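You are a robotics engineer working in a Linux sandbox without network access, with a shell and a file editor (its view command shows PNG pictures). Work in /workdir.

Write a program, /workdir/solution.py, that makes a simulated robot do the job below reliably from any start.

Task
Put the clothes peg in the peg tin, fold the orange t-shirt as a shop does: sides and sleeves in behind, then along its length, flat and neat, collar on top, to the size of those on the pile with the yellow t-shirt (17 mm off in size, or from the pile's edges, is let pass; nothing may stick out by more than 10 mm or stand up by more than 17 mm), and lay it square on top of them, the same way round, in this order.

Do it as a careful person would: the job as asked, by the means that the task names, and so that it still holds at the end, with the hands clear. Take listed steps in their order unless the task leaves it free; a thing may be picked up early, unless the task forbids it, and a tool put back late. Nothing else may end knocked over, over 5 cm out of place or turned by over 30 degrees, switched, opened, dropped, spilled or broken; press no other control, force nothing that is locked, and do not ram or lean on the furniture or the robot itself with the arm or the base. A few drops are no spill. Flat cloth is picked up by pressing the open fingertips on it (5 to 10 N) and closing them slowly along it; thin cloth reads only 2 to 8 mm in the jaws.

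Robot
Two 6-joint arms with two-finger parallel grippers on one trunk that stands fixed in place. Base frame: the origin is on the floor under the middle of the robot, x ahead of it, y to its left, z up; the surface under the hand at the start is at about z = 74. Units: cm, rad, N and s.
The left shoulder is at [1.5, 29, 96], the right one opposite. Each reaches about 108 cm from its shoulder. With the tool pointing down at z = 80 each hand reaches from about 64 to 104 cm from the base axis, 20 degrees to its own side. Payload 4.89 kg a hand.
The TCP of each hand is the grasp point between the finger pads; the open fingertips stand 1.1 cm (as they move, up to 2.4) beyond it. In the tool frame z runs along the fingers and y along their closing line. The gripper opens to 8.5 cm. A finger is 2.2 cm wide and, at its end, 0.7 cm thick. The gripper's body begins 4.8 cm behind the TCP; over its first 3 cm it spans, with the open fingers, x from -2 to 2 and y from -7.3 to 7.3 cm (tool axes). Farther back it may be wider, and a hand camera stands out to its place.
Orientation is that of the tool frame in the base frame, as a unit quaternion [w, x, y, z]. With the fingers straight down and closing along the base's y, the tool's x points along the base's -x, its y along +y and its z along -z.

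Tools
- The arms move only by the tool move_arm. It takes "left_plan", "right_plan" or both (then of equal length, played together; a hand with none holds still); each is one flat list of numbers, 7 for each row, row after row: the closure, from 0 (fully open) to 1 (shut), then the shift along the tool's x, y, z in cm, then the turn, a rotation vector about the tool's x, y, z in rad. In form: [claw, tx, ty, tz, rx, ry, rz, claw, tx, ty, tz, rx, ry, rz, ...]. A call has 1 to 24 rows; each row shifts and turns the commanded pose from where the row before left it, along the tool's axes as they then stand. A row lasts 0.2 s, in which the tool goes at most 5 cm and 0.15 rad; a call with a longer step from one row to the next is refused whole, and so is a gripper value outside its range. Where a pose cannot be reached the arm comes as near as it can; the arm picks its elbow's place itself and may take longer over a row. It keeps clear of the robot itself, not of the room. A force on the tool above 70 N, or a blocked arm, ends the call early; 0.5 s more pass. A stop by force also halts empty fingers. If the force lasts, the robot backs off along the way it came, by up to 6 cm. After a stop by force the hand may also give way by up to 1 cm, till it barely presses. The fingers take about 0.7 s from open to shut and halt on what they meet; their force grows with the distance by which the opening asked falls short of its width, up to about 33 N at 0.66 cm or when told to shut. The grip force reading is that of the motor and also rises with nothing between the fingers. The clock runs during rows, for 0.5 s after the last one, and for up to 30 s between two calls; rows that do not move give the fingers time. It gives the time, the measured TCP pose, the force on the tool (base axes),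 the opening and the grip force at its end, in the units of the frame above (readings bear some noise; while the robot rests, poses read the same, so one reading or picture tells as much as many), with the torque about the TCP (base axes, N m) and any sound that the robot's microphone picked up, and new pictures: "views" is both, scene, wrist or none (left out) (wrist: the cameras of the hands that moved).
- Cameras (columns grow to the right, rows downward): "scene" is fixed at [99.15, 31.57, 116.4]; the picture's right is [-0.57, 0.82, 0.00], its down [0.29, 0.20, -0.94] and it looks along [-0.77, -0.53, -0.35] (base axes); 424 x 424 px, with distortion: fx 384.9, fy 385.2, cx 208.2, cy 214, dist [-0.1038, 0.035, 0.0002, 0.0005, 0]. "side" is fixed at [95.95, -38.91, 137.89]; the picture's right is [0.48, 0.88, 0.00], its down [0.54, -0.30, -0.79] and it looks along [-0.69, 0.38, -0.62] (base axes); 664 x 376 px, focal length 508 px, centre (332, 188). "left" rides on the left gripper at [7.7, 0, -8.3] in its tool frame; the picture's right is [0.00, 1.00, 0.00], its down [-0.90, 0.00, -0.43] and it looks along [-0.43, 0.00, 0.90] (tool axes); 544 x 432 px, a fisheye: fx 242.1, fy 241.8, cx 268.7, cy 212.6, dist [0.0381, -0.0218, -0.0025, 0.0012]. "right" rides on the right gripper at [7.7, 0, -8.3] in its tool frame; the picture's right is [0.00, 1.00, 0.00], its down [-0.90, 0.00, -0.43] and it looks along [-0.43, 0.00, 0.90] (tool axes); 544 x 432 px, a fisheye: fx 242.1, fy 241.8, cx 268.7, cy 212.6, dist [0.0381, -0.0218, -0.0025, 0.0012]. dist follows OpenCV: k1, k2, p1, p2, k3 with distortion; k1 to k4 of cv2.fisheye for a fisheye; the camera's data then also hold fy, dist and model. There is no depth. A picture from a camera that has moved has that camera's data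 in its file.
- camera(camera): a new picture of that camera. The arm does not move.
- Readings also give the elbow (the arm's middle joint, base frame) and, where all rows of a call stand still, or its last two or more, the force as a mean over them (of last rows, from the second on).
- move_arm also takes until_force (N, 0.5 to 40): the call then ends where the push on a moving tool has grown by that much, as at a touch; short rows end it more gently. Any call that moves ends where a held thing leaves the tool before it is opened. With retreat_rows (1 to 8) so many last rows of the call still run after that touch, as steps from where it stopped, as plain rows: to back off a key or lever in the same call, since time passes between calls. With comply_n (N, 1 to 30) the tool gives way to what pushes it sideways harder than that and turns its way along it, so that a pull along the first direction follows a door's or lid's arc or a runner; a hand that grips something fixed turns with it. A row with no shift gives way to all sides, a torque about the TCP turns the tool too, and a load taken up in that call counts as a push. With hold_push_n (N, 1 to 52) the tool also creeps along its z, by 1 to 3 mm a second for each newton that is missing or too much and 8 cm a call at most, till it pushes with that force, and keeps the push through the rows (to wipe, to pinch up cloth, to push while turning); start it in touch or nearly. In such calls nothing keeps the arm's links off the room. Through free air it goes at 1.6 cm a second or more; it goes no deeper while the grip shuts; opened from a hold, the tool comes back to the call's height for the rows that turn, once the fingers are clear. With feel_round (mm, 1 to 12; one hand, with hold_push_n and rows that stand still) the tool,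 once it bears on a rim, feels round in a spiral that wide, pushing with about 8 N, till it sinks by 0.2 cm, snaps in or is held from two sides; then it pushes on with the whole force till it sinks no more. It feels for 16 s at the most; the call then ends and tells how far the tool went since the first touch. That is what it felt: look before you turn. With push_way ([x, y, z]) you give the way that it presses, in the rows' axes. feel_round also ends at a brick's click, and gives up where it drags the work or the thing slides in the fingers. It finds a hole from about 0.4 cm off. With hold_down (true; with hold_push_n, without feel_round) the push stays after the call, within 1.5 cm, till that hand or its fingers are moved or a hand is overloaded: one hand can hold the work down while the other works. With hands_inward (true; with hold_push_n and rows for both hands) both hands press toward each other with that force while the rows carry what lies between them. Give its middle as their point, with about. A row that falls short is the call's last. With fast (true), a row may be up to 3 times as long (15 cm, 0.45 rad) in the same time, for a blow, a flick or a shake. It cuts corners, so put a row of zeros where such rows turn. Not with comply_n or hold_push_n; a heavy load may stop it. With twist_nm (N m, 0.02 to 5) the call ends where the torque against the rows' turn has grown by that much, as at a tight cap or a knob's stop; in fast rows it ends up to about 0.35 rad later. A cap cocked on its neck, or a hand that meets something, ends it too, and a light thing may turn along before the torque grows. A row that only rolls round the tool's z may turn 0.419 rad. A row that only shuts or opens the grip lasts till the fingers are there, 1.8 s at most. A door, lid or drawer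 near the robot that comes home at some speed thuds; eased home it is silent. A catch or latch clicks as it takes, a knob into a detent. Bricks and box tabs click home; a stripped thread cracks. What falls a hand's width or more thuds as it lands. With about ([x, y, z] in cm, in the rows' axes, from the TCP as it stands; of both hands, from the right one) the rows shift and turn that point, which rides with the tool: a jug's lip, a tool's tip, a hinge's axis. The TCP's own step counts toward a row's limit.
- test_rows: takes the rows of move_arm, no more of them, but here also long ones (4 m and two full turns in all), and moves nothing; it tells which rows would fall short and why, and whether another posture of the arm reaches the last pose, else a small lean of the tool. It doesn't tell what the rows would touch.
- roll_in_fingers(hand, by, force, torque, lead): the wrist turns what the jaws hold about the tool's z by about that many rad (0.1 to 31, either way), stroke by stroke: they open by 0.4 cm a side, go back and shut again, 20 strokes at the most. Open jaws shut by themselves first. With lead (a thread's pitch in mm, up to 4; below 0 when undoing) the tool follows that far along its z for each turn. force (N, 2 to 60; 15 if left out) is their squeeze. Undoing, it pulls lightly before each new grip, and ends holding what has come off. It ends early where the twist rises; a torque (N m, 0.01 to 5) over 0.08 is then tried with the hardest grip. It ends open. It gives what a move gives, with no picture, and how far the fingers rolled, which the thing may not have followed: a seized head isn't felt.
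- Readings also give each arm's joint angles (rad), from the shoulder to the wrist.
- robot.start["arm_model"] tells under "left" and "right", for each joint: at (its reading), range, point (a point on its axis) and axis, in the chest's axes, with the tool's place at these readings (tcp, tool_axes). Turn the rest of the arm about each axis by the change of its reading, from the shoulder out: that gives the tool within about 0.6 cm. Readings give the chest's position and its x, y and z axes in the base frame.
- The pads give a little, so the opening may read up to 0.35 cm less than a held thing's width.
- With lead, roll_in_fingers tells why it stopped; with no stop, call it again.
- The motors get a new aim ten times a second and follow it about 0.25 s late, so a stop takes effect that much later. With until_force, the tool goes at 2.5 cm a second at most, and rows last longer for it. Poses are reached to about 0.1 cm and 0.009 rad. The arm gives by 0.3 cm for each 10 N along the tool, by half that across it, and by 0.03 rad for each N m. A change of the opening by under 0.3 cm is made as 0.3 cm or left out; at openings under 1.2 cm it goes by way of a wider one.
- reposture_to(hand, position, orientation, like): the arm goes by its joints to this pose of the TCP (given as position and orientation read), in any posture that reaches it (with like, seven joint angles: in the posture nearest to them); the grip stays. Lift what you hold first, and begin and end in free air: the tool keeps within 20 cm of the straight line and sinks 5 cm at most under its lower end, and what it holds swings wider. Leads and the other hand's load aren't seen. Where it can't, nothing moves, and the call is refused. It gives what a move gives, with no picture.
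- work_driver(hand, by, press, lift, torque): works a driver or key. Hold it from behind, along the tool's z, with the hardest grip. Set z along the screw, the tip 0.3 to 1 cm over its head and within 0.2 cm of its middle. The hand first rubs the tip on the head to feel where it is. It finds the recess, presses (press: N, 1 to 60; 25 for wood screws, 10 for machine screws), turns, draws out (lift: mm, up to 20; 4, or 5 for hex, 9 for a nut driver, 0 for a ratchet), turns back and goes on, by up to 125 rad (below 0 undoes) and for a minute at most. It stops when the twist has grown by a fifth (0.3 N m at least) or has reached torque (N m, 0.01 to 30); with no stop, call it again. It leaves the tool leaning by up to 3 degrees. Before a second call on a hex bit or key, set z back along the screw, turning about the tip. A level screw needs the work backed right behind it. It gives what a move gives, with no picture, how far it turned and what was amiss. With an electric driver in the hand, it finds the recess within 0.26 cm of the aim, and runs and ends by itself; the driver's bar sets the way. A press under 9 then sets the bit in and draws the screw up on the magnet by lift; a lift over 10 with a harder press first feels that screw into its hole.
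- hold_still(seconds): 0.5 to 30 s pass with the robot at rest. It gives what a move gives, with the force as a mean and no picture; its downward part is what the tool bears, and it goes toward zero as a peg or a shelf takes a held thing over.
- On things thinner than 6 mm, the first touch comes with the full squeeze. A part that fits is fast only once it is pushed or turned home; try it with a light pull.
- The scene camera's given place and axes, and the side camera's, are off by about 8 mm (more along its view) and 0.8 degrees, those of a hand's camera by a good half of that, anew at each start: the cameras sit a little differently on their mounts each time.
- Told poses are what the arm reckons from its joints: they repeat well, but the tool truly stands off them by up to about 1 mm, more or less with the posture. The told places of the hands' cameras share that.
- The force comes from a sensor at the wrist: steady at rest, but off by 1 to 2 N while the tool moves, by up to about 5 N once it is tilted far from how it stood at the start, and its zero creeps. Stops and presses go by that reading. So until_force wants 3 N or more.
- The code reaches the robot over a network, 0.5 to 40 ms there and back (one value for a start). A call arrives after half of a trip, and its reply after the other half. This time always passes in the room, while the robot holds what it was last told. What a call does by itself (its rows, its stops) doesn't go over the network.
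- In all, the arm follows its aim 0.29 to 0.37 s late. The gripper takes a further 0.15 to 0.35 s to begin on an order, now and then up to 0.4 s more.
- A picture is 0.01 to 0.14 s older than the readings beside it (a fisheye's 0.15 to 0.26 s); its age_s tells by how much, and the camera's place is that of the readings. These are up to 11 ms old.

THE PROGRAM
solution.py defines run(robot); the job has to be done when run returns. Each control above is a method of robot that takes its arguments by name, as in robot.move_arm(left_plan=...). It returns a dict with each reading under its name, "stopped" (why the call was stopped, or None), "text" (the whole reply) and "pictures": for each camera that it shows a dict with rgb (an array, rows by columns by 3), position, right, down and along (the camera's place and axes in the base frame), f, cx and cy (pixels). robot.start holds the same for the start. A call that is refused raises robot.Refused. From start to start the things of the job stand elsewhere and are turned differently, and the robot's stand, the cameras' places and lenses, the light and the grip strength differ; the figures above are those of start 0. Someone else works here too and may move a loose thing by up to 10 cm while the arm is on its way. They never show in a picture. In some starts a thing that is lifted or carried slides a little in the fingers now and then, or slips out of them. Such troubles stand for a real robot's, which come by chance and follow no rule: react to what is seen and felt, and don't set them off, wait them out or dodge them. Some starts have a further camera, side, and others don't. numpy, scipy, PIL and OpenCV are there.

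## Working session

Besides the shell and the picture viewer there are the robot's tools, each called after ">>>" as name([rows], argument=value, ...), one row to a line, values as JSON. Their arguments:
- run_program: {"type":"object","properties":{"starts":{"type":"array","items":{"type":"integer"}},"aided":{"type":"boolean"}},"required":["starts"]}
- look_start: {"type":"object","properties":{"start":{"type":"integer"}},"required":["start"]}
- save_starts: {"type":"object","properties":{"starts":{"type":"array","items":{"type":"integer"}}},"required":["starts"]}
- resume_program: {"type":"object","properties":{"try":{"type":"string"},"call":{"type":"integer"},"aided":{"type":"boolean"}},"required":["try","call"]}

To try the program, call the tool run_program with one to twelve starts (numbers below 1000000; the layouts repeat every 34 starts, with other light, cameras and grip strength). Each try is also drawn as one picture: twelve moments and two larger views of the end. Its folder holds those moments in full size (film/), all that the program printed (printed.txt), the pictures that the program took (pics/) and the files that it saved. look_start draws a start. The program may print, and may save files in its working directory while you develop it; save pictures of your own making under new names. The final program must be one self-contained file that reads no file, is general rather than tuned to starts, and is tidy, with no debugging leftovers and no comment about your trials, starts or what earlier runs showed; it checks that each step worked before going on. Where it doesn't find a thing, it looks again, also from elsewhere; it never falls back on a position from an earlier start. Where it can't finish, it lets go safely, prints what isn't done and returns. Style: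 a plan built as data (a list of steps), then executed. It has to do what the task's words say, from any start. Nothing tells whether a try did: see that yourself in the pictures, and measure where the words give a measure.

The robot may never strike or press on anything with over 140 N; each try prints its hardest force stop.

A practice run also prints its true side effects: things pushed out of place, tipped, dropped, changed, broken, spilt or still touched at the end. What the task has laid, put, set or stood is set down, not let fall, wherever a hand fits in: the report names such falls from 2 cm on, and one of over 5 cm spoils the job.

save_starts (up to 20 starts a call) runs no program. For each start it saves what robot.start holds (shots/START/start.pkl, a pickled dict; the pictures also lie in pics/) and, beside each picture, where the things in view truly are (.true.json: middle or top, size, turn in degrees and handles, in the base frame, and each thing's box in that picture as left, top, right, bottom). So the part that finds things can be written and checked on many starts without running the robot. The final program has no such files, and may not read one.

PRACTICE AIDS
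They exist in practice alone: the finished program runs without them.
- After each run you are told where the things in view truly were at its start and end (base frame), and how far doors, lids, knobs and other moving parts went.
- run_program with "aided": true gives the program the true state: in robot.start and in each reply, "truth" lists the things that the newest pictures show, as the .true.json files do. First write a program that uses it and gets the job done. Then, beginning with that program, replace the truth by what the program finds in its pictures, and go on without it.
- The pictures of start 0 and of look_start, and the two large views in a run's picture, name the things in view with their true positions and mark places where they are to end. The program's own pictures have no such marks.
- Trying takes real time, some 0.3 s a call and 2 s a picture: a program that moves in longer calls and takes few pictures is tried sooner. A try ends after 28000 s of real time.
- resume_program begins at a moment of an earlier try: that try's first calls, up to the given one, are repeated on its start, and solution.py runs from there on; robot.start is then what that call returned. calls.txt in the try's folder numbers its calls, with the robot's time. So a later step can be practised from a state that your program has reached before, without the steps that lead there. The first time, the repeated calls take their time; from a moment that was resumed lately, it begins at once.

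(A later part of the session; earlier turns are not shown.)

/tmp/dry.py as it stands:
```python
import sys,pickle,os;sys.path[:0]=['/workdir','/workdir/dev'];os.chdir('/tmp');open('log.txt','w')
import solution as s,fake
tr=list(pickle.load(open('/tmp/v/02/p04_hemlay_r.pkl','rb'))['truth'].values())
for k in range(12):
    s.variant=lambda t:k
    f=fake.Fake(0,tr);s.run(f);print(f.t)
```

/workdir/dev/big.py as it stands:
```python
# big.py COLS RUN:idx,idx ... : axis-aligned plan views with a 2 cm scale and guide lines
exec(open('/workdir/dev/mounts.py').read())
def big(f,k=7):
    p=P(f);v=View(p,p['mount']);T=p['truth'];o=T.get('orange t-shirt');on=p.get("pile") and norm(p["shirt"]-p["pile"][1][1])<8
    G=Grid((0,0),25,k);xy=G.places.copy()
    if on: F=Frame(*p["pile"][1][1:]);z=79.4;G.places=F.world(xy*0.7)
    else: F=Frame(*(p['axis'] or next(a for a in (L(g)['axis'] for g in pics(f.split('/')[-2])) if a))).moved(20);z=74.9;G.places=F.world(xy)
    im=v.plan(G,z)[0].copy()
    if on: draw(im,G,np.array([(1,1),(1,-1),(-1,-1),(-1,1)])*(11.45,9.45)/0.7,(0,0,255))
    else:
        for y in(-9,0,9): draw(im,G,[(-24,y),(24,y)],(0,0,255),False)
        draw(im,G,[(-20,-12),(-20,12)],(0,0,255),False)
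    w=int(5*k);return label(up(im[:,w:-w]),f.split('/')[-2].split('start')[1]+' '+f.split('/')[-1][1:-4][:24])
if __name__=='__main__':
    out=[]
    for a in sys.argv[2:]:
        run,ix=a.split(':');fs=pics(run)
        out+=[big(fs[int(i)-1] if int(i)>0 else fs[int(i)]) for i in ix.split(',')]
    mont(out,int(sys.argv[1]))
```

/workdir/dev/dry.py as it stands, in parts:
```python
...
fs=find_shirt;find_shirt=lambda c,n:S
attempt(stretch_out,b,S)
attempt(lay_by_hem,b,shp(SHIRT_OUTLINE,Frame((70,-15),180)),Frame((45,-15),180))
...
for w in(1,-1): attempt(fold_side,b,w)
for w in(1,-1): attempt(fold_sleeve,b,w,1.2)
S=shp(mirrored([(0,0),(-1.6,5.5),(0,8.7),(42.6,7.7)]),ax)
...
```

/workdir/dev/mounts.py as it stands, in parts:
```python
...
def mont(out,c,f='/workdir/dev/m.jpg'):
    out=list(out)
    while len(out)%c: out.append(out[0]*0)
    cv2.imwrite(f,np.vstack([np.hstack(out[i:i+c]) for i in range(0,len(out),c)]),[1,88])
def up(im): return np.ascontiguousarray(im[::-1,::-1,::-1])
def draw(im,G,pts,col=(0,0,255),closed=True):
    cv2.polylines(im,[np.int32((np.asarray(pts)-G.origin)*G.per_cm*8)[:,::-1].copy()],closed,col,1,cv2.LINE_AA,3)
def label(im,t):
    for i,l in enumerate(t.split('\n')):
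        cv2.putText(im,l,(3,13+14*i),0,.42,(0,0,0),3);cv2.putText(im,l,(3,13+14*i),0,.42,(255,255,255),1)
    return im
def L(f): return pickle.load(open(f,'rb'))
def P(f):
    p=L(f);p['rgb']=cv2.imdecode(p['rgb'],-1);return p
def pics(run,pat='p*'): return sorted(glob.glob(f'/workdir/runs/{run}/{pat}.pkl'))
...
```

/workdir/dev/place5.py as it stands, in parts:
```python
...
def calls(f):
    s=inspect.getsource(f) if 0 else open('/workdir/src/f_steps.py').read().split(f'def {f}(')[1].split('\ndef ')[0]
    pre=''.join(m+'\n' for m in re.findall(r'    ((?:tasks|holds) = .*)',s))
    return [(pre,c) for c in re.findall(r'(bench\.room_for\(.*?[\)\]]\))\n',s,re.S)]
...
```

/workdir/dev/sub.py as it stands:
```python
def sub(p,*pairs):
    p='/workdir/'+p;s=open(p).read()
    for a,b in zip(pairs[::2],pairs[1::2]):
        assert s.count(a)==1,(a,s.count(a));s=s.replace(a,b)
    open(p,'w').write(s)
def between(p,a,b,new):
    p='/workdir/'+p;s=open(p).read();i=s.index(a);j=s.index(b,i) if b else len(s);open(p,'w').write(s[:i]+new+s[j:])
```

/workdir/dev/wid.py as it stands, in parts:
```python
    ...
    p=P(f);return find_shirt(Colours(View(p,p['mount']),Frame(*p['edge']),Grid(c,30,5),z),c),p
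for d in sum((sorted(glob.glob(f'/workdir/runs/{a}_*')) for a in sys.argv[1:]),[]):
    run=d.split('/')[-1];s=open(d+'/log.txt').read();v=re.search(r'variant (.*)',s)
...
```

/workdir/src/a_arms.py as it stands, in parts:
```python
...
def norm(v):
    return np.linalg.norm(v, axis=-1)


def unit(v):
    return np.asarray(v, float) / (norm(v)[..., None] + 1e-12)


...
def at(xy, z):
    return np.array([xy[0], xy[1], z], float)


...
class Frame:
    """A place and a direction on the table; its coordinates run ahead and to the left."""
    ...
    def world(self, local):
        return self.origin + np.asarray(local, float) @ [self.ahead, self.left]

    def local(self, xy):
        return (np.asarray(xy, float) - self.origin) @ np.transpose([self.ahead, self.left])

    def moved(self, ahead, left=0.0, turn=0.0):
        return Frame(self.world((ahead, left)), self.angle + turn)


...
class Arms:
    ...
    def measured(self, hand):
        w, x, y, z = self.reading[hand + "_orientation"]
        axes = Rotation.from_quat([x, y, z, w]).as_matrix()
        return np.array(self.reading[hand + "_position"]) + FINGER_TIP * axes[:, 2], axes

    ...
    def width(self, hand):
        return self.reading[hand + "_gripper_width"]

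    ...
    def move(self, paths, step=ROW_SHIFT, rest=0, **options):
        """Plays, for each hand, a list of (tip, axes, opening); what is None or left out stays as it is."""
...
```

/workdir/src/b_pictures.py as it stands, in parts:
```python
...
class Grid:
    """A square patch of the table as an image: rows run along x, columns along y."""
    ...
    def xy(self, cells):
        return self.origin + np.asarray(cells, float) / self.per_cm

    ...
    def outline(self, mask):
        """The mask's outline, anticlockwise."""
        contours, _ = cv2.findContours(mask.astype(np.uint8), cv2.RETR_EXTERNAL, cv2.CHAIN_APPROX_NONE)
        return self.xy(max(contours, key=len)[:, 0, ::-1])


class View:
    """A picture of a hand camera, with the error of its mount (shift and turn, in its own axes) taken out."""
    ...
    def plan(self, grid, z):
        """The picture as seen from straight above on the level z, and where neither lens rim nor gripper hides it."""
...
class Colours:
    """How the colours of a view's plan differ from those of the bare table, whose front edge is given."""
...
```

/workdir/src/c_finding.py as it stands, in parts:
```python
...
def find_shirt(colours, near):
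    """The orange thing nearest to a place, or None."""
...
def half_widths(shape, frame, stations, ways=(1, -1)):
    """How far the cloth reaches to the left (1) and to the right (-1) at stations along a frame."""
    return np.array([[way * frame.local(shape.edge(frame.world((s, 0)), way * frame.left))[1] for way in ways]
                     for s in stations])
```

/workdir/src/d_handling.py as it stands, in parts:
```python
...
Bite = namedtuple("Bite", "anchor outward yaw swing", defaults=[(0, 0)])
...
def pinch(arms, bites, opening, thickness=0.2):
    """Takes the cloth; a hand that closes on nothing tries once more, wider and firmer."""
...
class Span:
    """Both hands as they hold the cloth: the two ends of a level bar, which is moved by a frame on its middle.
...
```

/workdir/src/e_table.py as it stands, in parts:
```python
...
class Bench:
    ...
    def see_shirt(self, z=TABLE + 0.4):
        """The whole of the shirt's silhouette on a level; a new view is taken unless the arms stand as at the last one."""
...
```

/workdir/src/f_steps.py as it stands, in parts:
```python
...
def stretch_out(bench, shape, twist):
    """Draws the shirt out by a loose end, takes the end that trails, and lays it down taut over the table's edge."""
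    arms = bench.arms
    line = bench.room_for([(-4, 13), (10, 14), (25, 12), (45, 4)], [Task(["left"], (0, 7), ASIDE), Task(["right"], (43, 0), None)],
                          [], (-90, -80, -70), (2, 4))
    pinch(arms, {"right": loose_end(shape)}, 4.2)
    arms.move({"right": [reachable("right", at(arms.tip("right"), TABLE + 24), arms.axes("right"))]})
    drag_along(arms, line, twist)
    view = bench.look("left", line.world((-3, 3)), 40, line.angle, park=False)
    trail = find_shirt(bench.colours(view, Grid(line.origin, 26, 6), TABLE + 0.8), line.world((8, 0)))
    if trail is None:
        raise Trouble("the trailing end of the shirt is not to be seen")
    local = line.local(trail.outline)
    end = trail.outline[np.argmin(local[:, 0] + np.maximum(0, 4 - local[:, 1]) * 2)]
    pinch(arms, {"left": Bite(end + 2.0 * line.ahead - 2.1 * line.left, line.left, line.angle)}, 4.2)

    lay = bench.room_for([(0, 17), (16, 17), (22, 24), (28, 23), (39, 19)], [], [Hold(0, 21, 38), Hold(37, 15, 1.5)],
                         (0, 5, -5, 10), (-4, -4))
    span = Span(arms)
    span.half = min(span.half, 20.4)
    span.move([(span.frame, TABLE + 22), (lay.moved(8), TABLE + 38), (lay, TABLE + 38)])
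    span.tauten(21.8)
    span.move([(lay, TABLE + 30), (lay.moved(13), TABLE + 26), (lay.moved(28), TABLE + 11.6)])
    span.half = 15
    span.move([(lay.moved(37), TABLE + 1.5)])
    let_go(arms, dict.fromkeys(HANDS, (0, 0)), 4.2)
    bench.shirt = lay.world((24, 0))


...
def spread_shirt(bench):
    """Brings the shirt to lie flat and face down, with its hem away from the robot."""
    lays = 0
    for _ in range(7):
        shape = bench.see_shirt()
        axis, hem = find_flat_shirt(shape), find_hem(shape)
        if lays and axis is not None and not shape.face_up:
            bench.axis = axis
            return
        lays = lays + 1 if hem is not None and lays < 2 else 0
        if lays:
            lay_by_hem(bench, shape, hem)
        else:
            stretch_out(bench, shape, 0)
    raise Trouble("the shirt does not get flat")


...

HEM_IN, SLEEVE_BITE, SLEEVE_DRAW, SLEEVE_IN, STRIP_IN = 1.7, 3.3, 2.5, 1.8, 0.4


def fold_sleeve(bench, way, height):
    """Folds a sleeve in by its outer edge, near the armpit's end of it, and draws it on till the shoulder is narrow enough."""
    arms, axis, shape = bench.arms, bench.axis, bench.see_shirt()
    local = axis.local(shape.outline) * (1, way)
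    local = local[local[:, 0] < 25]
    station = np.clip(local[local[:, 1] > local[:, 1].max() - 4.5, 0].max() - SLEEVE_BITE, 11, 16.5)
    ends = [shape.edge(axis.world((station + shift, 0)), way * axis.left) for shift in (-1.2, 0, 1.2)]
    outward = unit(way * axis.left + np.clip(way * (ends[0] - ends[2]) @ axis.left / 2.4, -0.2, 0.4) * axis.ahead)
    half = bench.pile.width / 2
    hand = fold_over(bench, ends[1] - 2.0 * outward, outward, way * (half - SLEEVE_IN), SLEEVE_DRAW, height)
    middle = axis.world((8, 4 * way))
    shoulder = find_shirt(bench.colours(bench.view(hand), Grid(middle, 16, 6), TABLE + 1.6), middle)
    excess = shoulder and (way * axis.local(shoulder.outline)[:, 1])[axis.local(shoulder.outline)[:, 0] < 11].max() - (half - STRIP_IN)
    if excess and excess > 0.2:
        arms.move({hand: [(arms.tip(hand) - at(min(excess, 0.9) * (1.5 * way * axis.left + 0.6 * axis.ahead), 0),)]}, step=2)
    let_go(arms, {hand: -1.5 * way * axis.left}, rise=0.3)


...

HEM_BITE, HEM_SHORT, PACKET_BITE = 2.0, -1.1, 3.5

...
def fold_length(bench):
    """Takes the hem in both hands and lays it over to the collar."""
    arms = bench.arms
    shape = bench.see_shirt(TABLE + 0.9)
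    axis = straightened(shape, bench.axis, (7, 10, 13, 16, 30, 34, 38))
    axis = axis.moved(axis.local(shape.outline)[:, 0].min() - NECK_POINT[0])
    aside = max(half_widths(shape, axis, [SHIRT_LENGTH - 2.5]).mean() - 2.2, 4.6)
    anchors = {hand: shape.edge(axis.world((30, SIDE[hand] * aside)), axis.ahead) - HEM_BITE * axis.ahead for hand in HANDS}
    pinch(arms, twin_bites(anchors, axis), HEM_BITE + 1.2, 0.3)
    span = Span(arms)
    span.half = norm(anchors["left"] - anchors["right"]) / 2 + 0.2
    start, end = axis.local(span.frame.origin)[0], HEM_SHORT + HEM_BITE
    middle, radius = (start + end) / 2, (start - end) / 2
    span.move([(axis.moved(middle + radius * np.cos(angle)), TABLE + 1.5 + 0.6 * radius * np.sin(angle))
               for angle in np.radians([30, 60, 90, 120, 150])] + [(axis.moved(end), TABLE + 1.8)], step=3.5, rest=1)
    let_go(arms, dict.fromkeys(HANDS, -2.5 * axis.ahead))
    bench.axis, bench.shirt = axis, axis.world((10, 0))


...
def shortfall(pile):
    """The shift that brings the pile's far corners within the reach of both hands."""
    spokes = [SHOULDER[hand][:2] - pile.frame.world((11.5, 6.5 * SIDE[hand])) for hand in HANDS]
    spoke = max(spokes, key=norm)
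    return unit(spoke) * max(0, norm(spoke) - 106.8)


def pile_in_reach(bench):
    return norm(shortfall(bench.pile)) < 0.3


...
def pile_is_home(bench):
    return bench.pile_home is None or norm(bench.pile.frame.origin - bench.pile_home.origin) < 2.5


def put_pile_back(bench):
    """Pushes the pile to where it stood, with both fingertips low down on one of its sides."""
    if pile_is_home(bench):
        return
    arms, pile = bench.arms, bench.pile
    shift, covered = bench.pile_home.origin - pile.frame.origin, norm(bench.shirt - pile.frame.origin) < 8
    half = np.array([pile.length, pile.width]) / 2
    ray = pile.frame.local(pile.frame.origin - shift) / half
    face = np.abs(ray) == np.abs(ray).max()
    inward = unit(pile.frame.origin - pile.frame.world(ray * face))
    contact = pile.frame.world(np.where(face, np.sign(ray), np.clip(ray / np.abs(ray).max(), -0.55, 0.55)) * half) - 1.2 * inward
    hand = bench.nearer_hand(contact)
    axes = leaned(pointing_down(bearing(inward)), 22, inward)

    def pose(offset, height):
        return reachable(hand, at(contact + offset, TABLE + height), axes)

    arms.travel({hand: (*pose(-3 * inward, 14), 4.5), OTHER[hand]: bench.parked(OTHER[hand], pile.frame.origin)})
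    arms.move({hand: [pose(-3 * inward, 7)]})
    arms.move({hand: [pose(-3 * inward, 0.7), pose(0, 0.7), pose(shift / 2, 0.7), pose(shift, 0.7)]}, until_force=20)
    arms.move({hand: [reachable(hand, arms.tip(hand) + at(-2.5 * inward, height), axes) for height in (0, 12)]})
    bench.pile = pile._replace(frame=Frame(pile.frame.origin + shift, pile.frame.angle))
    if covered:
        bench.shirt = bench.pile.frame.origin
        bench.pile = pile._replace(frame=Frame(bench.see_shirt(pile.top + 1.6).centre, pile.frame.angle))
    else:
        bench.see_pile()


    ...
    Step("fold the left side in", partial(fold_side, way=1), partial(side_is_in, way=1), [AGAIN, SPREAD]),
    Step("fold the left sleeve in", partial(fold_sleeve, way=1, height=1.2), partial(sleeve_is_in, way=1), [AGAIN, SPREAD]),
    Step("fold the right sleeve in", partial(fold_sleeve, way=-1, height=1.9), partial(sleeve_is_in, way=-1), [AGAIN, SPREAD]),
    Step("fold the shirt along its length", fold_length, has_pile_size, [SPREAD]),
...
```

```bash
cd /workdir && cat > dev/fin.py <<'E'
# fin.py BATCH... : strip before the length fold and final packet
exec(open('/workdir/dev/big.py').read().split("if __name__")[0])
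out=[]
for d in sum((sorted(glob.glob(f'/workdir/runs/{a}*')) for a in sys.argv[1:]),[]):
    run=d.split('/')[-1];fs=pics(run);r=[f for f in fs if 'relief' in f]
    if not r: continue
    p=P(r[-1]);q=P(r[-2]);F=Frame(*p['pile'][1][1:]);G=Grid((0,0),14.5,13);xy=G.places.copy();G.places=F.world(xy)
    ims=[View(a,a['mount']).plan(G,79.3)[0] for a in(p,q)];s=[F.local(View(a,a['mount']).position[:2])[1] for a in(p,q)]
    im=np.where(((xy[...,1]>0)==(s[0]>s[1]))[...,None],ims[0],ims[1]);G.places=xy;draw(im,G,np.array([(1,1),(1,-1),(-1,-1),(-1,1)])*(11.45,9.45),(0,0,255))
    out.append(label(up(im[:,25:-25]),run))
mont(out,min(6,len(out)))
E
python3 dev/fin.py 051; python3 - <<'E'
exec(open('/workdir/dev/mounts.py').read())
T=L(pics('051_start459')[-1])['truth'];print(T['orange t-shirt']);print(T['folded yellow t-shirt'])
E
```

```text
{'name': 'orange t-shirt', 'centre': [73.1, 2.1, 79.7], 'corners': [[63.0, -5.1, 79.3], [86.1, -5.0, 80.4], [85.1, 8.5, 79.5], [63.5, 9.4, 79.4]], 'top_z': 81.9, 'own_corners': [[80.7, 4.5, 78.5], [78.2, -1.6, 79.1], [74.2, 9.1, 79.8], [77.6, -4.7, 79.7]], 'lies_open': 0.26, 'neck': [86.0, 0.0, 78.2]}
{'name': 'folded yellow t-shirt', 'centre': [74.2, 2.0, 77.1], 'size': [18.9, 22.9, 2.1], 'yaw': -89.0, 'tilt': 0, 'foot_top_z': [76.1, 78.2]}
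```

View /workdir/dev/m.jpg

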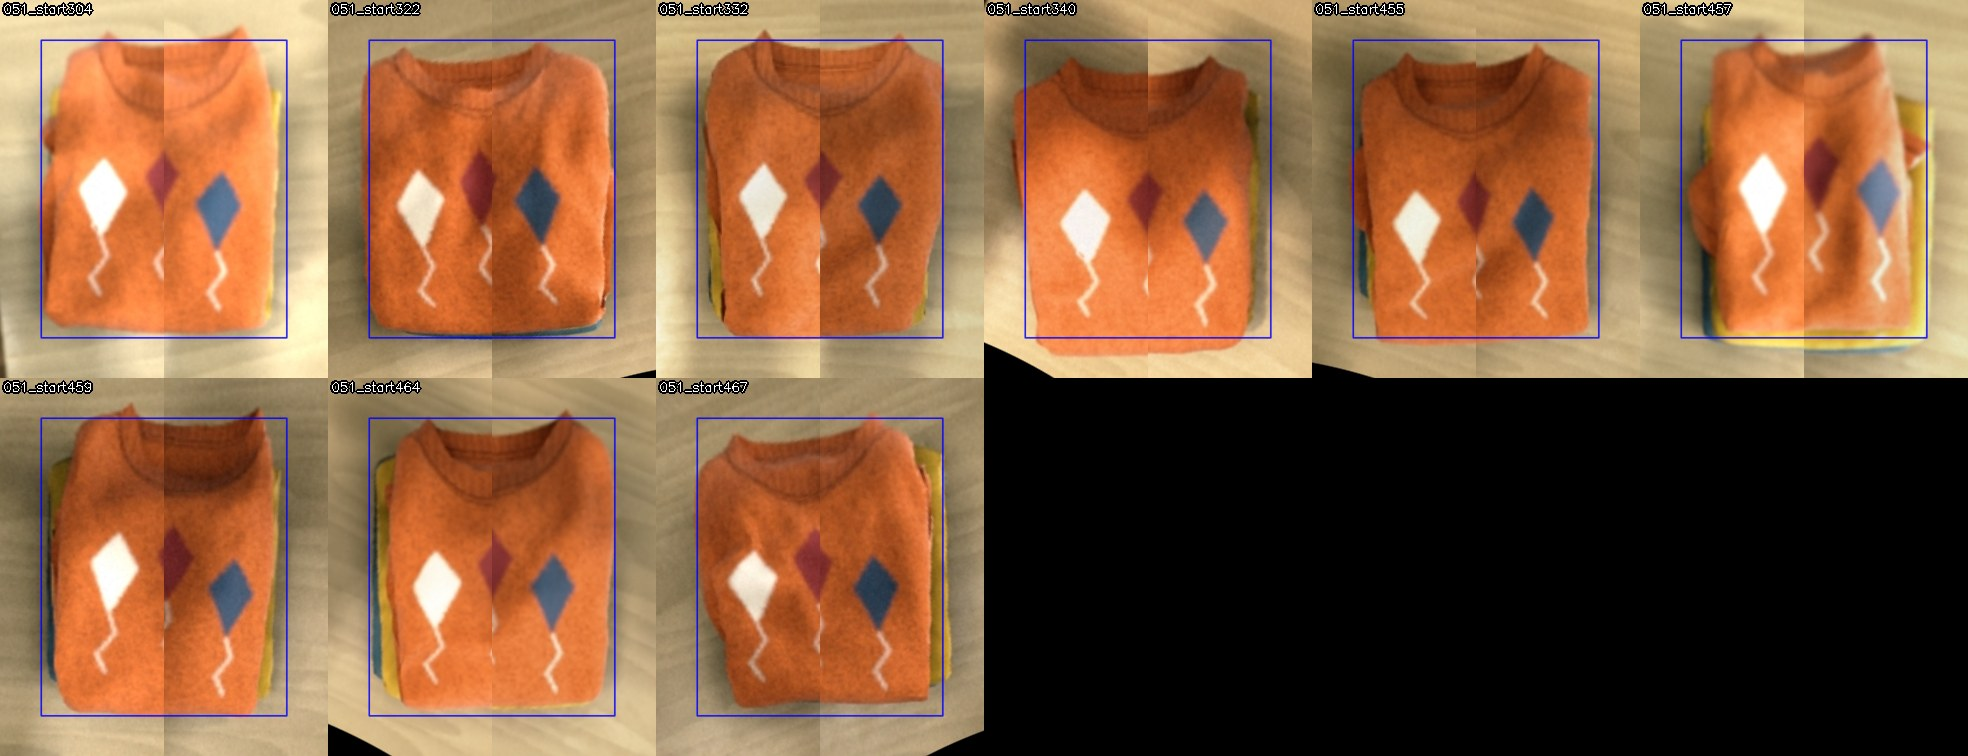

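```bash
cd /workdir && cat > dev/held.py <<'E'
exec(open('/workdir/dev/mounts.py').read());import re
out=[]
for d in sum((sorted(glob.glob(f'/workdir/runs/{a}_*')) for a in sys.argv[1:]),[]):
    run=d.split('/')[-1];fs=pics(run);h=[f for f in fs if 'fold_sleeve' in f and L(f)['reading'][('left' if f[-5]=='l' else 'right')+'_gripper_width']<2]
    if len(h)!=2: continue
    for way,f in zip((1,-1),h):
        p=P(f);A=Frame(*p['axis']);hand='left' if f[-5]=='l' else 'right';v=View(p,p['mount'],.2);mid=A.world((8,4*way));E=Frame(*p['edge'])
        c=Colours(v,E,Grid(mid,16,6),75.6);s=find_shirt(c,mid);q=P(fs[fs.index(f)+1]);t=find_shirt(Colours(View(q,q['mount']),E,Grid(A.world((20,0)),30,5),74.9),A.world((20,0)))
        b=P(fs[fs.index(f)-1]);t0=find_shirt(Colours(View(b,b['mount']),E,Grid(A.world((20,0)),30,5),74.4),A.world((20,0)))
        st=[3.5,7,11,15,18];F=lambda x:' '.join(f'{k:4.1f}' for k in np.ravel(x))
        tip=lambda r:A.local(r[hand+'_position'][:2])*(1,way)
        try: H=half_widths(s,A,st,[way])
        except Exception: H=[0]
        print(run[9:],way,hand[0],'reach',F((A.local(t0.outline)[:,1]*way).max()),'tip',F(tip(p['reading'])),'| held',F(H),'| after',F(half_widths(t,A,st+[25,33,40],[way])),'| other',F(half_widths(t,A,[8,11,14,17],[-way])) if way<0 else '','pileW',F(p['pile'][3]))
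        G=Grid((0,0),15,7);G.places=A.moved(10).world(G.places);im=v.plan(G,75.6)[0].copy();G=Grid((0,0),15,7)
        for y in(-8.3,8.3): draw(im,G,[(-14,y),(14,y)],(0,0,255),False)
        out.append(label(up(im),f'{run[9:]} {way}'))
mont(out,8)
E
python3 dev/held.py 051
```

```text
280 1 r reach 22.9 tip 14.6 -6.1 | held  0.0 | after  6.7  7.4  7.9  7.9  8.0  8.3  8.3  8.2 | other  pileW 17.9
280 -1 r reach 20.7 tip 13.1 -2.4 | held  0.0 | after  7.4  7.8  8.7  9.3  9.2  9.0  7.9  7.2 | other  7.6  7.8  7.8  8.0 pileW 17.9
304 1 r reach 22.0 tip 12.4 -5.3 | held  0.0 | after  6.2  6.6  7.2  7.4  7.9  8.2  7.7  7.3 | other  pileW 17.9
304 -1 r reach 21.2 tip 12.8 -4.5 | held  0.0 | after  8.2  8.4  8.3  8.5  8.6  8.6  8.6  8.0 | other  7.0  7.5  7.6  7.9 pileW 17.9
322 1 r reach 19.6 tip 12.8 -0.6 | held  0.0 | after  8.7  8.8  8.9  9.0  8.9  8.5  7.6  7.5 | other  pileW 17.6
322 -1 r reach 21.0 tip 13.5 -4.3 | held  0.0 | after  7.0  7.9  7.7  8.0  8.2  8.3  8.4  8.2 | other  8.7  8.9  9.0  8.9 pileW 17.6
332 1 r reach 19.3 tip 12.8 -1.2 | held  0.0 | after  7.1  7.5  6.5  6.4  6.7  7.2  7.4  7.8 | other  pileW 17.4
332 -1 r reach 20.4 tip 14.1 -3.9 | held  7.0  7.1  7.4  7.3  7.4 | after  7.5  7.8  7.9  7.9  8.2  7.8  7.3  6.6 | other  7.4  6.7  6.7  6.8 pileW 17.4
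340 1 r reach 18.6 tip 13.0  0.1 | held  0.0 | after  8.5  8.5  8.1  7.8  7.9  8.1  8.0  7.2 | other  pileW 17.4
340 -1 r reach 21.9 tip 14.0 -5.5 | held  8.9  9.6  9.5  9.4  9.0 | after  7.3  7.5  8.3  8.1  8.4  8.1  8.1  7.9 | other  9.0  8.9  8.8  8.3 pileW 17.4
455 1 r reach 18.9 tip 12.8 -0.8 | held  0.0 | after  6.9  6.9  7.2  7.2  7.1  7.3  8.1  7.7 | other  pileW 17.5
455 -1 r reach 20.0 tip 12.1 -3.2 | held  0.0 | after  8.3  8.1  8.1  8.3  8.1  7.5  7.1  6.6 | other  7.2  7.2  7.3  7.2 pileW 17.5
457 1 l reach 21.5 tip 12.3 -5.0 | held  0.0 | after  4.4  4.8  5.2  5.8  6.1  6.2  6.4  6.3 | other  pileW 17.4
457 -1 r reach 22.9 tip 14.1 -6.9 | held  8.9 10.0  9.8  9.2  9.2 | after  8.4  8.8  8.8  9.0  8.5  7.8  7.2  6.2 | other  4.9  6.0  8.9  6.8 pileW 17.4
459 1 r reach 21.4 tip 14.1 -4.1 | held  0.0 | after  6.0  6.9  6.7  6.7  6.9  7.0  7.2  7.1 | other  pileW 17.6
459 -1 r reach 22.4 tip 14.4 -5.7 | held  8.0  8.1  8.4  8.3  8.2 | after  7.5  7.9  8.2  8.6  8.9  8.5  8.3  8.0 | other  6.8  6.8  7.8  7.2 pileW 17.6
462 1 r reach 22.8 tip 15.1 -6.3 | held  5.3  7.0  6.7  6.2  6.2 | after  6.0  7.8  8.1  8.1  8.0  7.9  7.2  6.0 | other  pileW 17.4
462 -1 r reach 21.3 tip 14.0 -4.0 | held  0.0 | after  7.4  7.9  8.2  7.7  7.9  7.8  7.6  7.7 | other  7.8  8.1  8.1  8.0 pileW 17.4
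464 1 r reach 19.6 tip 12.2 -1.0 | held  0.0 | after  6.5  7.2  6.9  6.7  7.1  7.3  7.7  7.8 | other  pileW 17.8
464 -1 r reach 19.9 tip 11.9 -2.9 | held  0.0 | after  8.0  8.4  8.5  8.6  8.6  8.4  7.9  7.5 | other  7.4  7.1  6.8  6.9 pileW 17.8
467 1 l reach 21.2 tip 14.1 -4.3 | held  0.0 | after  7.4  8.0  7.6  7.1  7.1  7.4  7.7  7.6 | other  pileW 17.9
467 -1 r reach 20.8 tip 14.2 -3.6 | held  0.0 | after  7.5  7.3  7.9  8.0  8.0  7.9  7.8  7.5 | other  8.6  8.4  8.1  7.6 pileW 17.9
```

View /workdir/dev/m.jpg

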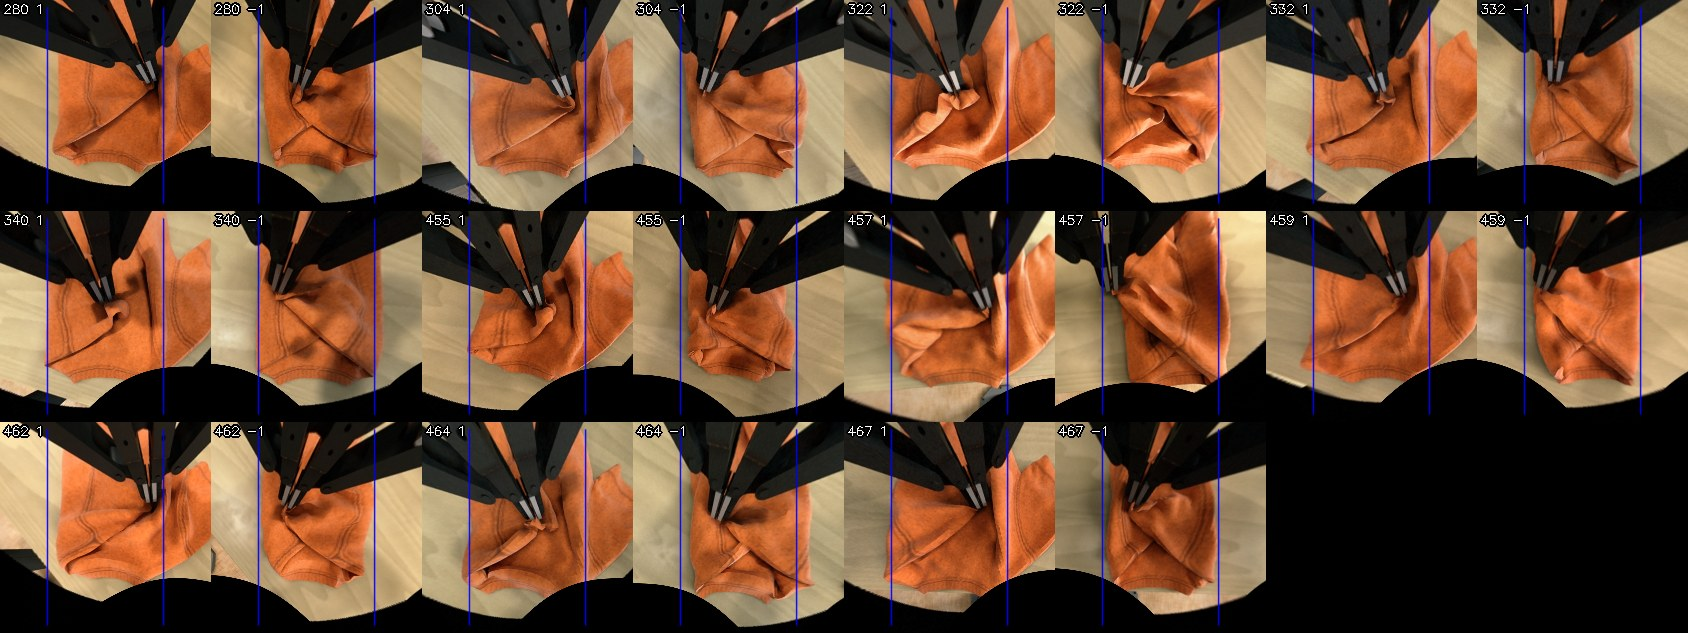

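```bash
cd /workdir && cat > dev/pushq.py <<'E'
exec(open('/workdir/dev/mounts.py').read());import re
for run in sys.argv[1:]:
    last=None
    for f in pics(run):
        T=L(f)['truth'];o=T['orange t-shirt'];y=T.get('folded yellow t-shirt');b=T.get('folded blue t-shirt')
        if not y or not b: continue
        F=Frame(y['centre'][:2],y['yaw']+90);c=F.local(np.array(o['corners'])[:,:2])
        s=f"{y['centre']} {y['yaw']} blue {F.local(b['centre'][:2]).round(1)} {b['yaw']-y['yaw']}"+(f" orange {F.local(o['centre'][:2]).round(1)} "+' '.join(f'({a:.1f},{b:.1f})' for a,b in c)+f" top {o['top_z']}" if norm(F.local(o['centre'][:2]))<8 else '')
        if s!=last: print(f.split('/')[-1][:-4],s)
        last=s
E
python3 dev/pushq.py 051_start457 051_start467; for r in 457 467; do grep -A16 "put_pile_back" runs/051_start$r/log.txt | cut -c1-200 | head -24; done; ls runs/051_start457/film
```

```text
p03_survey_l [89.9, 26.0, 77.1] -80.0 blue [1.3 1. ] -2.0
p29_draw_pile_n_l [82.8, 21.6, 77.1] -78.0 blue [1.3 0.9] -3.0
p31_draw_pile_n_l [81.7, 21.0, 77.1] -78.0 blue [1.3 0.9] -2.0
p34__l [81.7, 20.9, 77.1] -78.0 blue [1.3 1. ] -2.0 orange [-0.6  0.6] (-10.3,7.0) (-10.2,-6.8) (13.2,-4.3) (11.0,7.9) top 82.5
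p37_pat_flat-relief_l [81.7, 20.9, 77.1] -78.0 blue [1.3 1. ] -2.0 orange [-0.4  0.7] (-10.3,7.1) (-9.9,-6.9) (13.5,-4.4) (11.3,8.0) top 82.0
p39__l [81.7, 20.9, 77.1] -78.0 blue [1.3 1. ] -2.0 orange [-0.3  0.7] (-10.3,7.1) (-9.9,-6.9) (13.5,-4.5) (11.5,7.9) top 81.8
p40_put_pile_ba_l [90.0, 25.3, 77.1] -77.0 blue [0.1 0.8] -2.0 orange [0.7 1. ] (-9.3,7.4) (-9.0,-6.5) (13.6,-4.9) (12.4,8.2) top 81.8
p04_survey_l [91.8, 34.7, 77.1] -113.0 blue [0.6 0.8] -2.0
p29_draw_pile_n_l [84.1, 29.2, 77.1] -113.0 blue [0.6 0.8] -3.0
p32__l [84.0, 29.2, 77.1] -113.0 blue [0.7 0.9] -3.0 orange [-2.5  0.2] (-11.7,-7.6) (8.8,-6.8) (7.6,8.8) (-11.7,6.8) top 82.7
p35_pat_flat-relief_l [84.0, 29.2, 77.1] -113.0 blue [0.7 0.9] -3.0 orange [-2.5  0.2] (-11.7,-7.6) (8.9,-6.6) (7.6,8.9) (-11.8,6.8) top 81.9
p38_put_pile_ba_l [89.8, 35.6, 77.1] -108.0 blue [ 0.6 -0.2] -2.0 orange [-2.3  1.2] (-11.7,-6.3) (8.8,-6.1) (8.1,9.6) (-11.4,8.1) top 81.9
p39_put_pile_ba_l [91.4, 34.7, 77.1] -108.0 blue [-0.  -0.2] -2.0 orange [-2.   1.1] (-11.5,-6.4) (9.1,-6.2) (8.5,9.5) (-11.1,8.1) top 81.9
[248] 473.9s put_pile_back
   pile_is_home -> False
TXT 251 stopped in row 7 (left hand): the force on the tool changed [0.7, -1.9, 2.7][-0.2, -0.6, 0.4][77.71, 19.68, 77.42][61.86, -20.67, 106.54]
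   pic p40_put_pile_ba_l
   see_shirt -> S([91.1, 27.2],314,UP)
 pile_is_home -> True
   half_widths -> [[6.3, 8.1], [7.8, 7.9], [8.7, 4.8], [7.2, 8.3], [7.1, 7.0]]
MEASURE x -10.8..11.9 y -9.2..8.8 size 22.7x18.0 | L [6.3, 7.8, 8.7, 7.2, 7.1] R [8.1, 7.9, 4.8, 8.3, 7.0] back [-9.9, -10.7, -10.4] front [11.9, 11.9]
  [254] 489.7s relief
     pic p41_end-relief_l
     pic p42_end-relief_l
RELIEF [80.9, 81.3, 81.4]
1798452002.2015526
[204] 404.4s put_pile_back
   pile_is_home -> False
   pic p38_put_pile_ba_l
   see_shirt -> S([89.1, 37.2],351,UP)
 pile_is_home -> False
[210] 420.8s set_down
  [210] 420.8s let_go {l:(0 0)} 4.20
       l:z121.6 w4.2 r:z104.1 w2.64 T[[97.4,34.6,78.9],[96.1,32.5,79.1],[89.6,40.7,79.1],[88.9,33.9,79.9]] n[99.5,34.1,78.3] top81.9 o0.25
  [213] 426.2s let_go {r:(0 0)} 4.20
       l:z103.8 w4.2 r:z111.1 w4.24 T[[97.4,34.6,78.9],[96.1,32.5,79.1],[89.6,40.7,79.1],[88.9,33.9,79.9]] n[99.5,34.1,78.3] top81.9 o0.25
[216] 430.8s put_pile_back
   pile_is_home -> False
   pic p39_put_pile_ba_l
   see_shirt -> S([91.0, 36.1],351,UP)
 pile_is_home -> True
   half_widths -> [[7.2, 8.5], [8.2, 8.6], [9.0, 8.5], [9.2, 8.5], [8.9, 8.1]]
MEASURE x -11.0..11.6 y -8.6..9.3 size 22.6x17.9 | L [7.2, 8.2, 9.0, 9.2, 8.9] R [8.5, 8.6, 8.5, 8.5, 8.1] back [-10.8, -10.5, -10.4] front [10.1, 11.6]
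  [222] 443.7s relief
     pic p40_end-relief_l
     pic p41_end-relief_l
RELIEF [80.8, 81.1, 81.2]
1798451910.8506
00_0s.png
01_43s.png
02_65s.png
03_90s.png
04_119s.png
05_154s.png
06_182s.png
07_225s.png
08_280s.png
09_348s.png
10_413s.png
11_494s.png
```

```bash
cd /workdir && python3 dev/pushq.py 051_start322; grep -n "shortfall\|put_pile_back\|pile_is_home" runs/051_start322/log.txt; cat > /tmp/e3.py <<'E'
import sys;sys.path.insert(0,'/workdir/dev')
from sub import *
sub('src/f_steps.py','''    local = line.local(trail.outline)
    end = trail.outline[np.argmin(local[:, 0] + np.maximum(0, 4 - local[:, 1]) * 2)]
    pinch(arms, {"left": Bite(end + 2.0 * line.ahead - 2.1 * line.left, line.left, line.angle)}, 4.2)
''','''    inward = np.sign(twist) * line.left
    end = trail.outline[np.argmin(trail.outline @ (line.ahead + 0.35 * inward))]
    pinch(arms, {"left": Bite(end + 2.3 * line.ahead + 2.0 * inward, -inward, line.angle)}, 4.2)
''','''    lays = 0
    for _ in range(7):''','''    lays, twists = 0, itertools.cycle((60, -60))
    for _ in range(7):''','stretch_out(bench, shape, 0)','stretch_out(bench, shape, next(twists))',
'''HEM_BITE + 1.2, 0.3)
    span = Span(arms)''','''HEM_BITE + 1.2, 0.3)
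    span = Span(arms, rigid=True)''',
'SLEEVE_DRAW, SLEEVE_IN, STRIP_IN = 1.7, 3.3, 2.5, 1.8, 0.4','SLEEVE_DRAW, STRIP_IN = 1.6, 3.3, 1.4, 0.3',
'def fold_sleeve(bench, way, height):','def fold_sleeve(bench, way, inset, height):','(half - SLEEVE_IN)','(half - inset)',
'way=1, height=1.2','way=1, inset=0.6, height=1.2','way=-1, height=1.9','way=-1, inset=1.25, height=1.9',
'''    if excess and excess > 0.2:
        arms.move({hand: [(arms.tip(hand) - at(min(excess, 0.9) * (1.5 * way * axis.left + 0.6 * axis.ahead), 0),)]}, step=2)
''','''    pull = min(1.5 * (excess or 0), 1.4, way * axis.local(arms.tip(hand)[:2])[1] + half - 2.4)
    if pull > 0.3:
        arms.move({hand: [(arms.tip(hand) - at(pull * (way * axis.left + 0.4 * axis.ahead), 0),)]}, step=2)
''','PACKET_BITE = 2.0, -1.1, 3.5','PACKET_BITE = 2.0, -2.0, 3.5',
'norm(spoke) - 106.8','norm(spoke) - 107.6','return norm(shortfall(bench.pile)) < 0.3','return norm(shortfall(bench.pile)) < 1.0',
'bench.pile_home.origin) < 2.5','bench.pile_home.origin) < 3.8',
'''    shift, covered = bench.pile_home.origin - pile.frame.origin, norm(bench.shirt - pile.frame.origin) < 8
''','''    covered = norm(bench.shirt - pile.frame.origin) < 8
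    before = bench.see_shirt(pile.top + 1.6).centre if covered else None
    shift = bench.pile_home.origin - pile.frame.origin
    shift -= 1.5 * unit(shift)
''','Frame(bench.see_shirt(pile.top + 1.6).centre, pile.frame.angle)','Frame(pile.frame.origin + bench.see_shirt(pile.top + 1.6).centre - before, pile.frame.angle)')
E
python3 /tmp/e3.py; sed -i 's/attempt(fold_sleeve,b,w,1.2)/attempt(fold_sleeve,b,w,1,1.2)/; s/attempt(stretch_out,b,S)/attempt(stretch_out,b,S,60);attempt(stretch_out,b,S,-60)/' dev/dry.py; python3 dev/dry.py 2>&1 | grep -v "^   (" | cut -c1-200 | head -24
```

```text
p01_survey_l [87.3, -0.3, 77.1] -103.0 blue [1.  0.1] -3.0
p20_spread_shir_r [89.4, 0.9, 77.1] -107.0 blue [ 0.  -0.7] 0.0
p31__l [89.4, 0.9, 77.1] -107.0 blue [ 0.  -0.7] 0.0 orange [-1.   0.3] (-10.1,-8.2) (9.4,-7.8) (9.3,9.4) (-10.7,8.7) top 82.3
p34_pat_flat-relief_l [89.4, 0.9, 77.1] -107.0 blue [ 0.  -0.7] 0.0 orange [-0.9  0.3] (-10.1,-8.3) (9.6,-7.9) (9.6,9.5) (-10.5,8.7) top 81.7
147:   shortfall -> [-0.0, 0.0]
148: shortfall -> [-0.0, 0.0]
180:[198] 386.3s put_pile_back
181:   pile_is_home -> True
182: pile_is_home -> True
survey ok None 18.2 11.7
put_peg_in_tin Traceback (most recent call last):
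  File "/workdir/dev/dry.py", line 17, in attempt
    try: r=f(*a);print(f.__name__,'ok',r,SPY.last['clock'],round(time.time()-t,1))
           ~^^^^
  File "<string>", line 51, in g
  File "/workdir/src/f_steps.py", line 85, in put_peg_in_tin
    hand = take_peg(bench)
  File "<string>", line 51, in g
  File "/workdir/src/f_steps.py", line 75, in take_peg
    raise Trouble("the peg is not in the jaws")
Trouble: the peg is not in the jaws

stretch_out ok None 70.9 1.1
stretch_out ok None 114.2 0.9
lay_by_hem ok None 143.2 1.7
spread_shirt ok None 176.1 3.1
fold_side ok None 191.2 0.1
fold_side ok None 207.1 0.1
fold_sleeve ok None 224.7 0.1
fold_sleeve ok None 242.5 0.1
folded_in ok True 245.2 0.0
fold_length ok None 261.1 0.8
has_pile_size ok True 265.9 0.0
```

```bash
cd /workdir && python3 - <<'E'
exec(open('/workdir/dev/mounts.py').read())
fs=pics('051_start322')[12:21];out=[]
for f in fs:
    p=P(f);v=View(p,p['mount']);G=Grid((78,-12),34,4.5);im=v.plan(G,76)[0].copy();draw(im,G,Frame((87.3,-.3),-13).world(np.array([(1,1),(1,-1),(-1,-1),(-1,1)])*(11.45,9.45)))
    out.append(label(up(im),f.split('/')[-1][:-4]))
mont(out,5)
E
sed -n 25,95p runs/051_start322/log.txt | cut -c1-200 | grep -v "pic \|find_peg"
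```

```text
   find_tin -> F([56.4, 14.9],78.2)
  [28] 67.5s let_go {l:(0 0)} 3.40
       l:z81.9 w3.44 r:z104.1 w8.53 T[[62.7,-23.4,74.1],[69.2,-20.1,74.1],[78.0,-27.7,74.1],[62.1,-14.9,74.1]] n[78.6,-19.4,74.5] top85.1 o0.2
 find_tin -> F([56.4, 14.9],77.9)
 peg_is_in_tin -> True
== 2 spread the shirt face down
[32] 72.7s spread_shirt
   see_shirt -> S([70.3, -20.6],308)
   find_flat_shirt -> None
  [34] 74.8s stretch_out S([70.3, -20.6],308) 0
     room_for -> F([63.6, -14.5],-90.0)
     loose_end -> B([79.0, -25.3],out-119)
    [34] 74.8s pinch {r:B([79.0, -25.3],out-119)} 4.20
       easiest_axes -> {r:yaw-29,lean0}
         l:z104.1 w8.53 r:z74.2 w0.61 T[[62.7,-23.4,74.1],[69.2,-20.1,74.1],[79.2,-25.8,74.8],[62.1,-14.9,74.1]] n[78.7,-19.3,74.5] top85.0 o0.19
LINE 63.624215795407565 -14.469918646380812 -90.0
    [63] 142.4s pinch {l:B([65.7, -16.3],out0)} 4.20
       easiest_axes -> {l:yaw-90,lean0}
         l:z74.2 w0.44 r:z77.5 w0.48 T[[62.2,-29.1,74.1],[66.1,-30.3,74.2],[63.4,-58.1,78.1],[62.4,-12.9,74.9]] n[56.6,-36.1,74.2] top79.8 o0.3
     room_for -> F([44.6, -28.5],-5.0)
    [70] 155.4s tauten 21.80
         half 21.9
    [78] 167.9s let_go {l:(0 0) r:(0 0)} 4.20
         l:z83.2 w4.24 r:z82.5 w4.16 T[[55.9,-11.4,75.0],[51.4,-42.6,74.8],[79.9,-49.5,76.0],[82.3,-13.3,74.9]] n[68.5,-31.1,74.6] top79.0 o0.63
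   see_shirt -> S([67.8, -29.5],971)
   find_flat_shirt -> None
  [82] 174.9s lay_by_hem S([67.8, -29.5],971) F([53.2, -26.9],171.8)
     room_for -> F([58.6, -48.5],50.0)
    [82] 174.9s pinch {l:B([57.7, -12.6],out172) r:B([53.7, -41.8],out172)} 3.20
       easiest_axes -> {l:yaw-98,lean0 r:yaw-98,lean0}
         l:z74.2 w0.17 r:z74.2 w0.21 T[[57.6,-11.4,74.1],[53.3,-42.8,74.6],[79.8,-49.7,76.0],[82.2,-12.9,74.9]] n[68.4,-31.1,74.6] top79.0 o0.62
    [89] 192.5s tauten 17.00
         half 15.95
    [95] 203.7s let_go {l:[1.93, 2.3] r:[1.93, 2.3]}
         l:z81.7 w2.56 r:z81.8 w2.6 T[[72.9,-7.4,75.0],[98.0,-26.4,74.7],[82.9,-56.0,75.3],[50.8,-36.0,75.5]] n[60.3,-49.7,74.2] top77.0 o0.94
   see_shirt -> S([72.7, -34.0],1420)
   find_flat_shirt -> F([59.8, -49.9],51.8)
== 3 fold the right side in
[99] 209.6s fold_side
   see_shirt -> S([72.7, -34.0],1419)
  [99] 209.6s fold_over [95.0, -27.38] [0.79, -0.62] -7.10 -0.30 1.10
    [100] 211.5s pinch {r:B([95.0, -27.4],out-38)} 2.80
       easiest_axes -> {r:yaw52,lean4}
         l:z104.0 w2.56 r:z74.3 w0.21 T[[73.2,-7.4,75.0],[96.9,-26.0,74.9],[83.1,-56.0,75.3],[50.9,-36.0,75.5]] n[60.4,-49.7,74.2] top77.0 o0.92
  [105] 222.5s let_go {r:[-1.18, 0.93]}
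       l:z104.0 w2.56 r:z82.1 w2.6 T[[73.2,-7.4,75.0],[86.2,-17.3,75.7],[84.4,-50.1,75.2],[50.9,-36.0,75.5]] n[60.2,-50.2,74.2] top77.0 o0.79
 see_shirt -> S([70.5, -33.2],1184)
 half_widths -> [[7.8], [7.7]]
 folded_in -> True
== 4 fold the left side in
[109] 227.6s fold_side
   see_shirt -> S([70.5, -33.2],1204)
  [109] 227.6s fold_over [73.74, -10.25] [-0.79, 0.62] 7.10 -0.30 1.10
    [110] 228.9s pinch {r:B([73.7, -10.2],out142)} 2.80
       easiest_axes -> {r:yaw52,lean0}
         l:z104.0 w2.56 r:z74.3 w0.23 T[[74.7,-8.2,74.6],[86.1,-17.2,75.7],[84.4,-50.1,75.2],[51.1,-35.6,75.5]] n[60.1,-50.1,74.2] top76.9 o0.78
  [115] 239.7s let_go {r:[1.18, -0.93]}
       l:z104.0 w2.56 r:z82.1 w2.56 T[[86.3,-17.0,75.7],[86.6,-18.6,75.5],[84.4,-50.2,75.1],[54.2,-32.6,75.5]] n[59.8,-48.6,74.2] top77.0 o0.66
```

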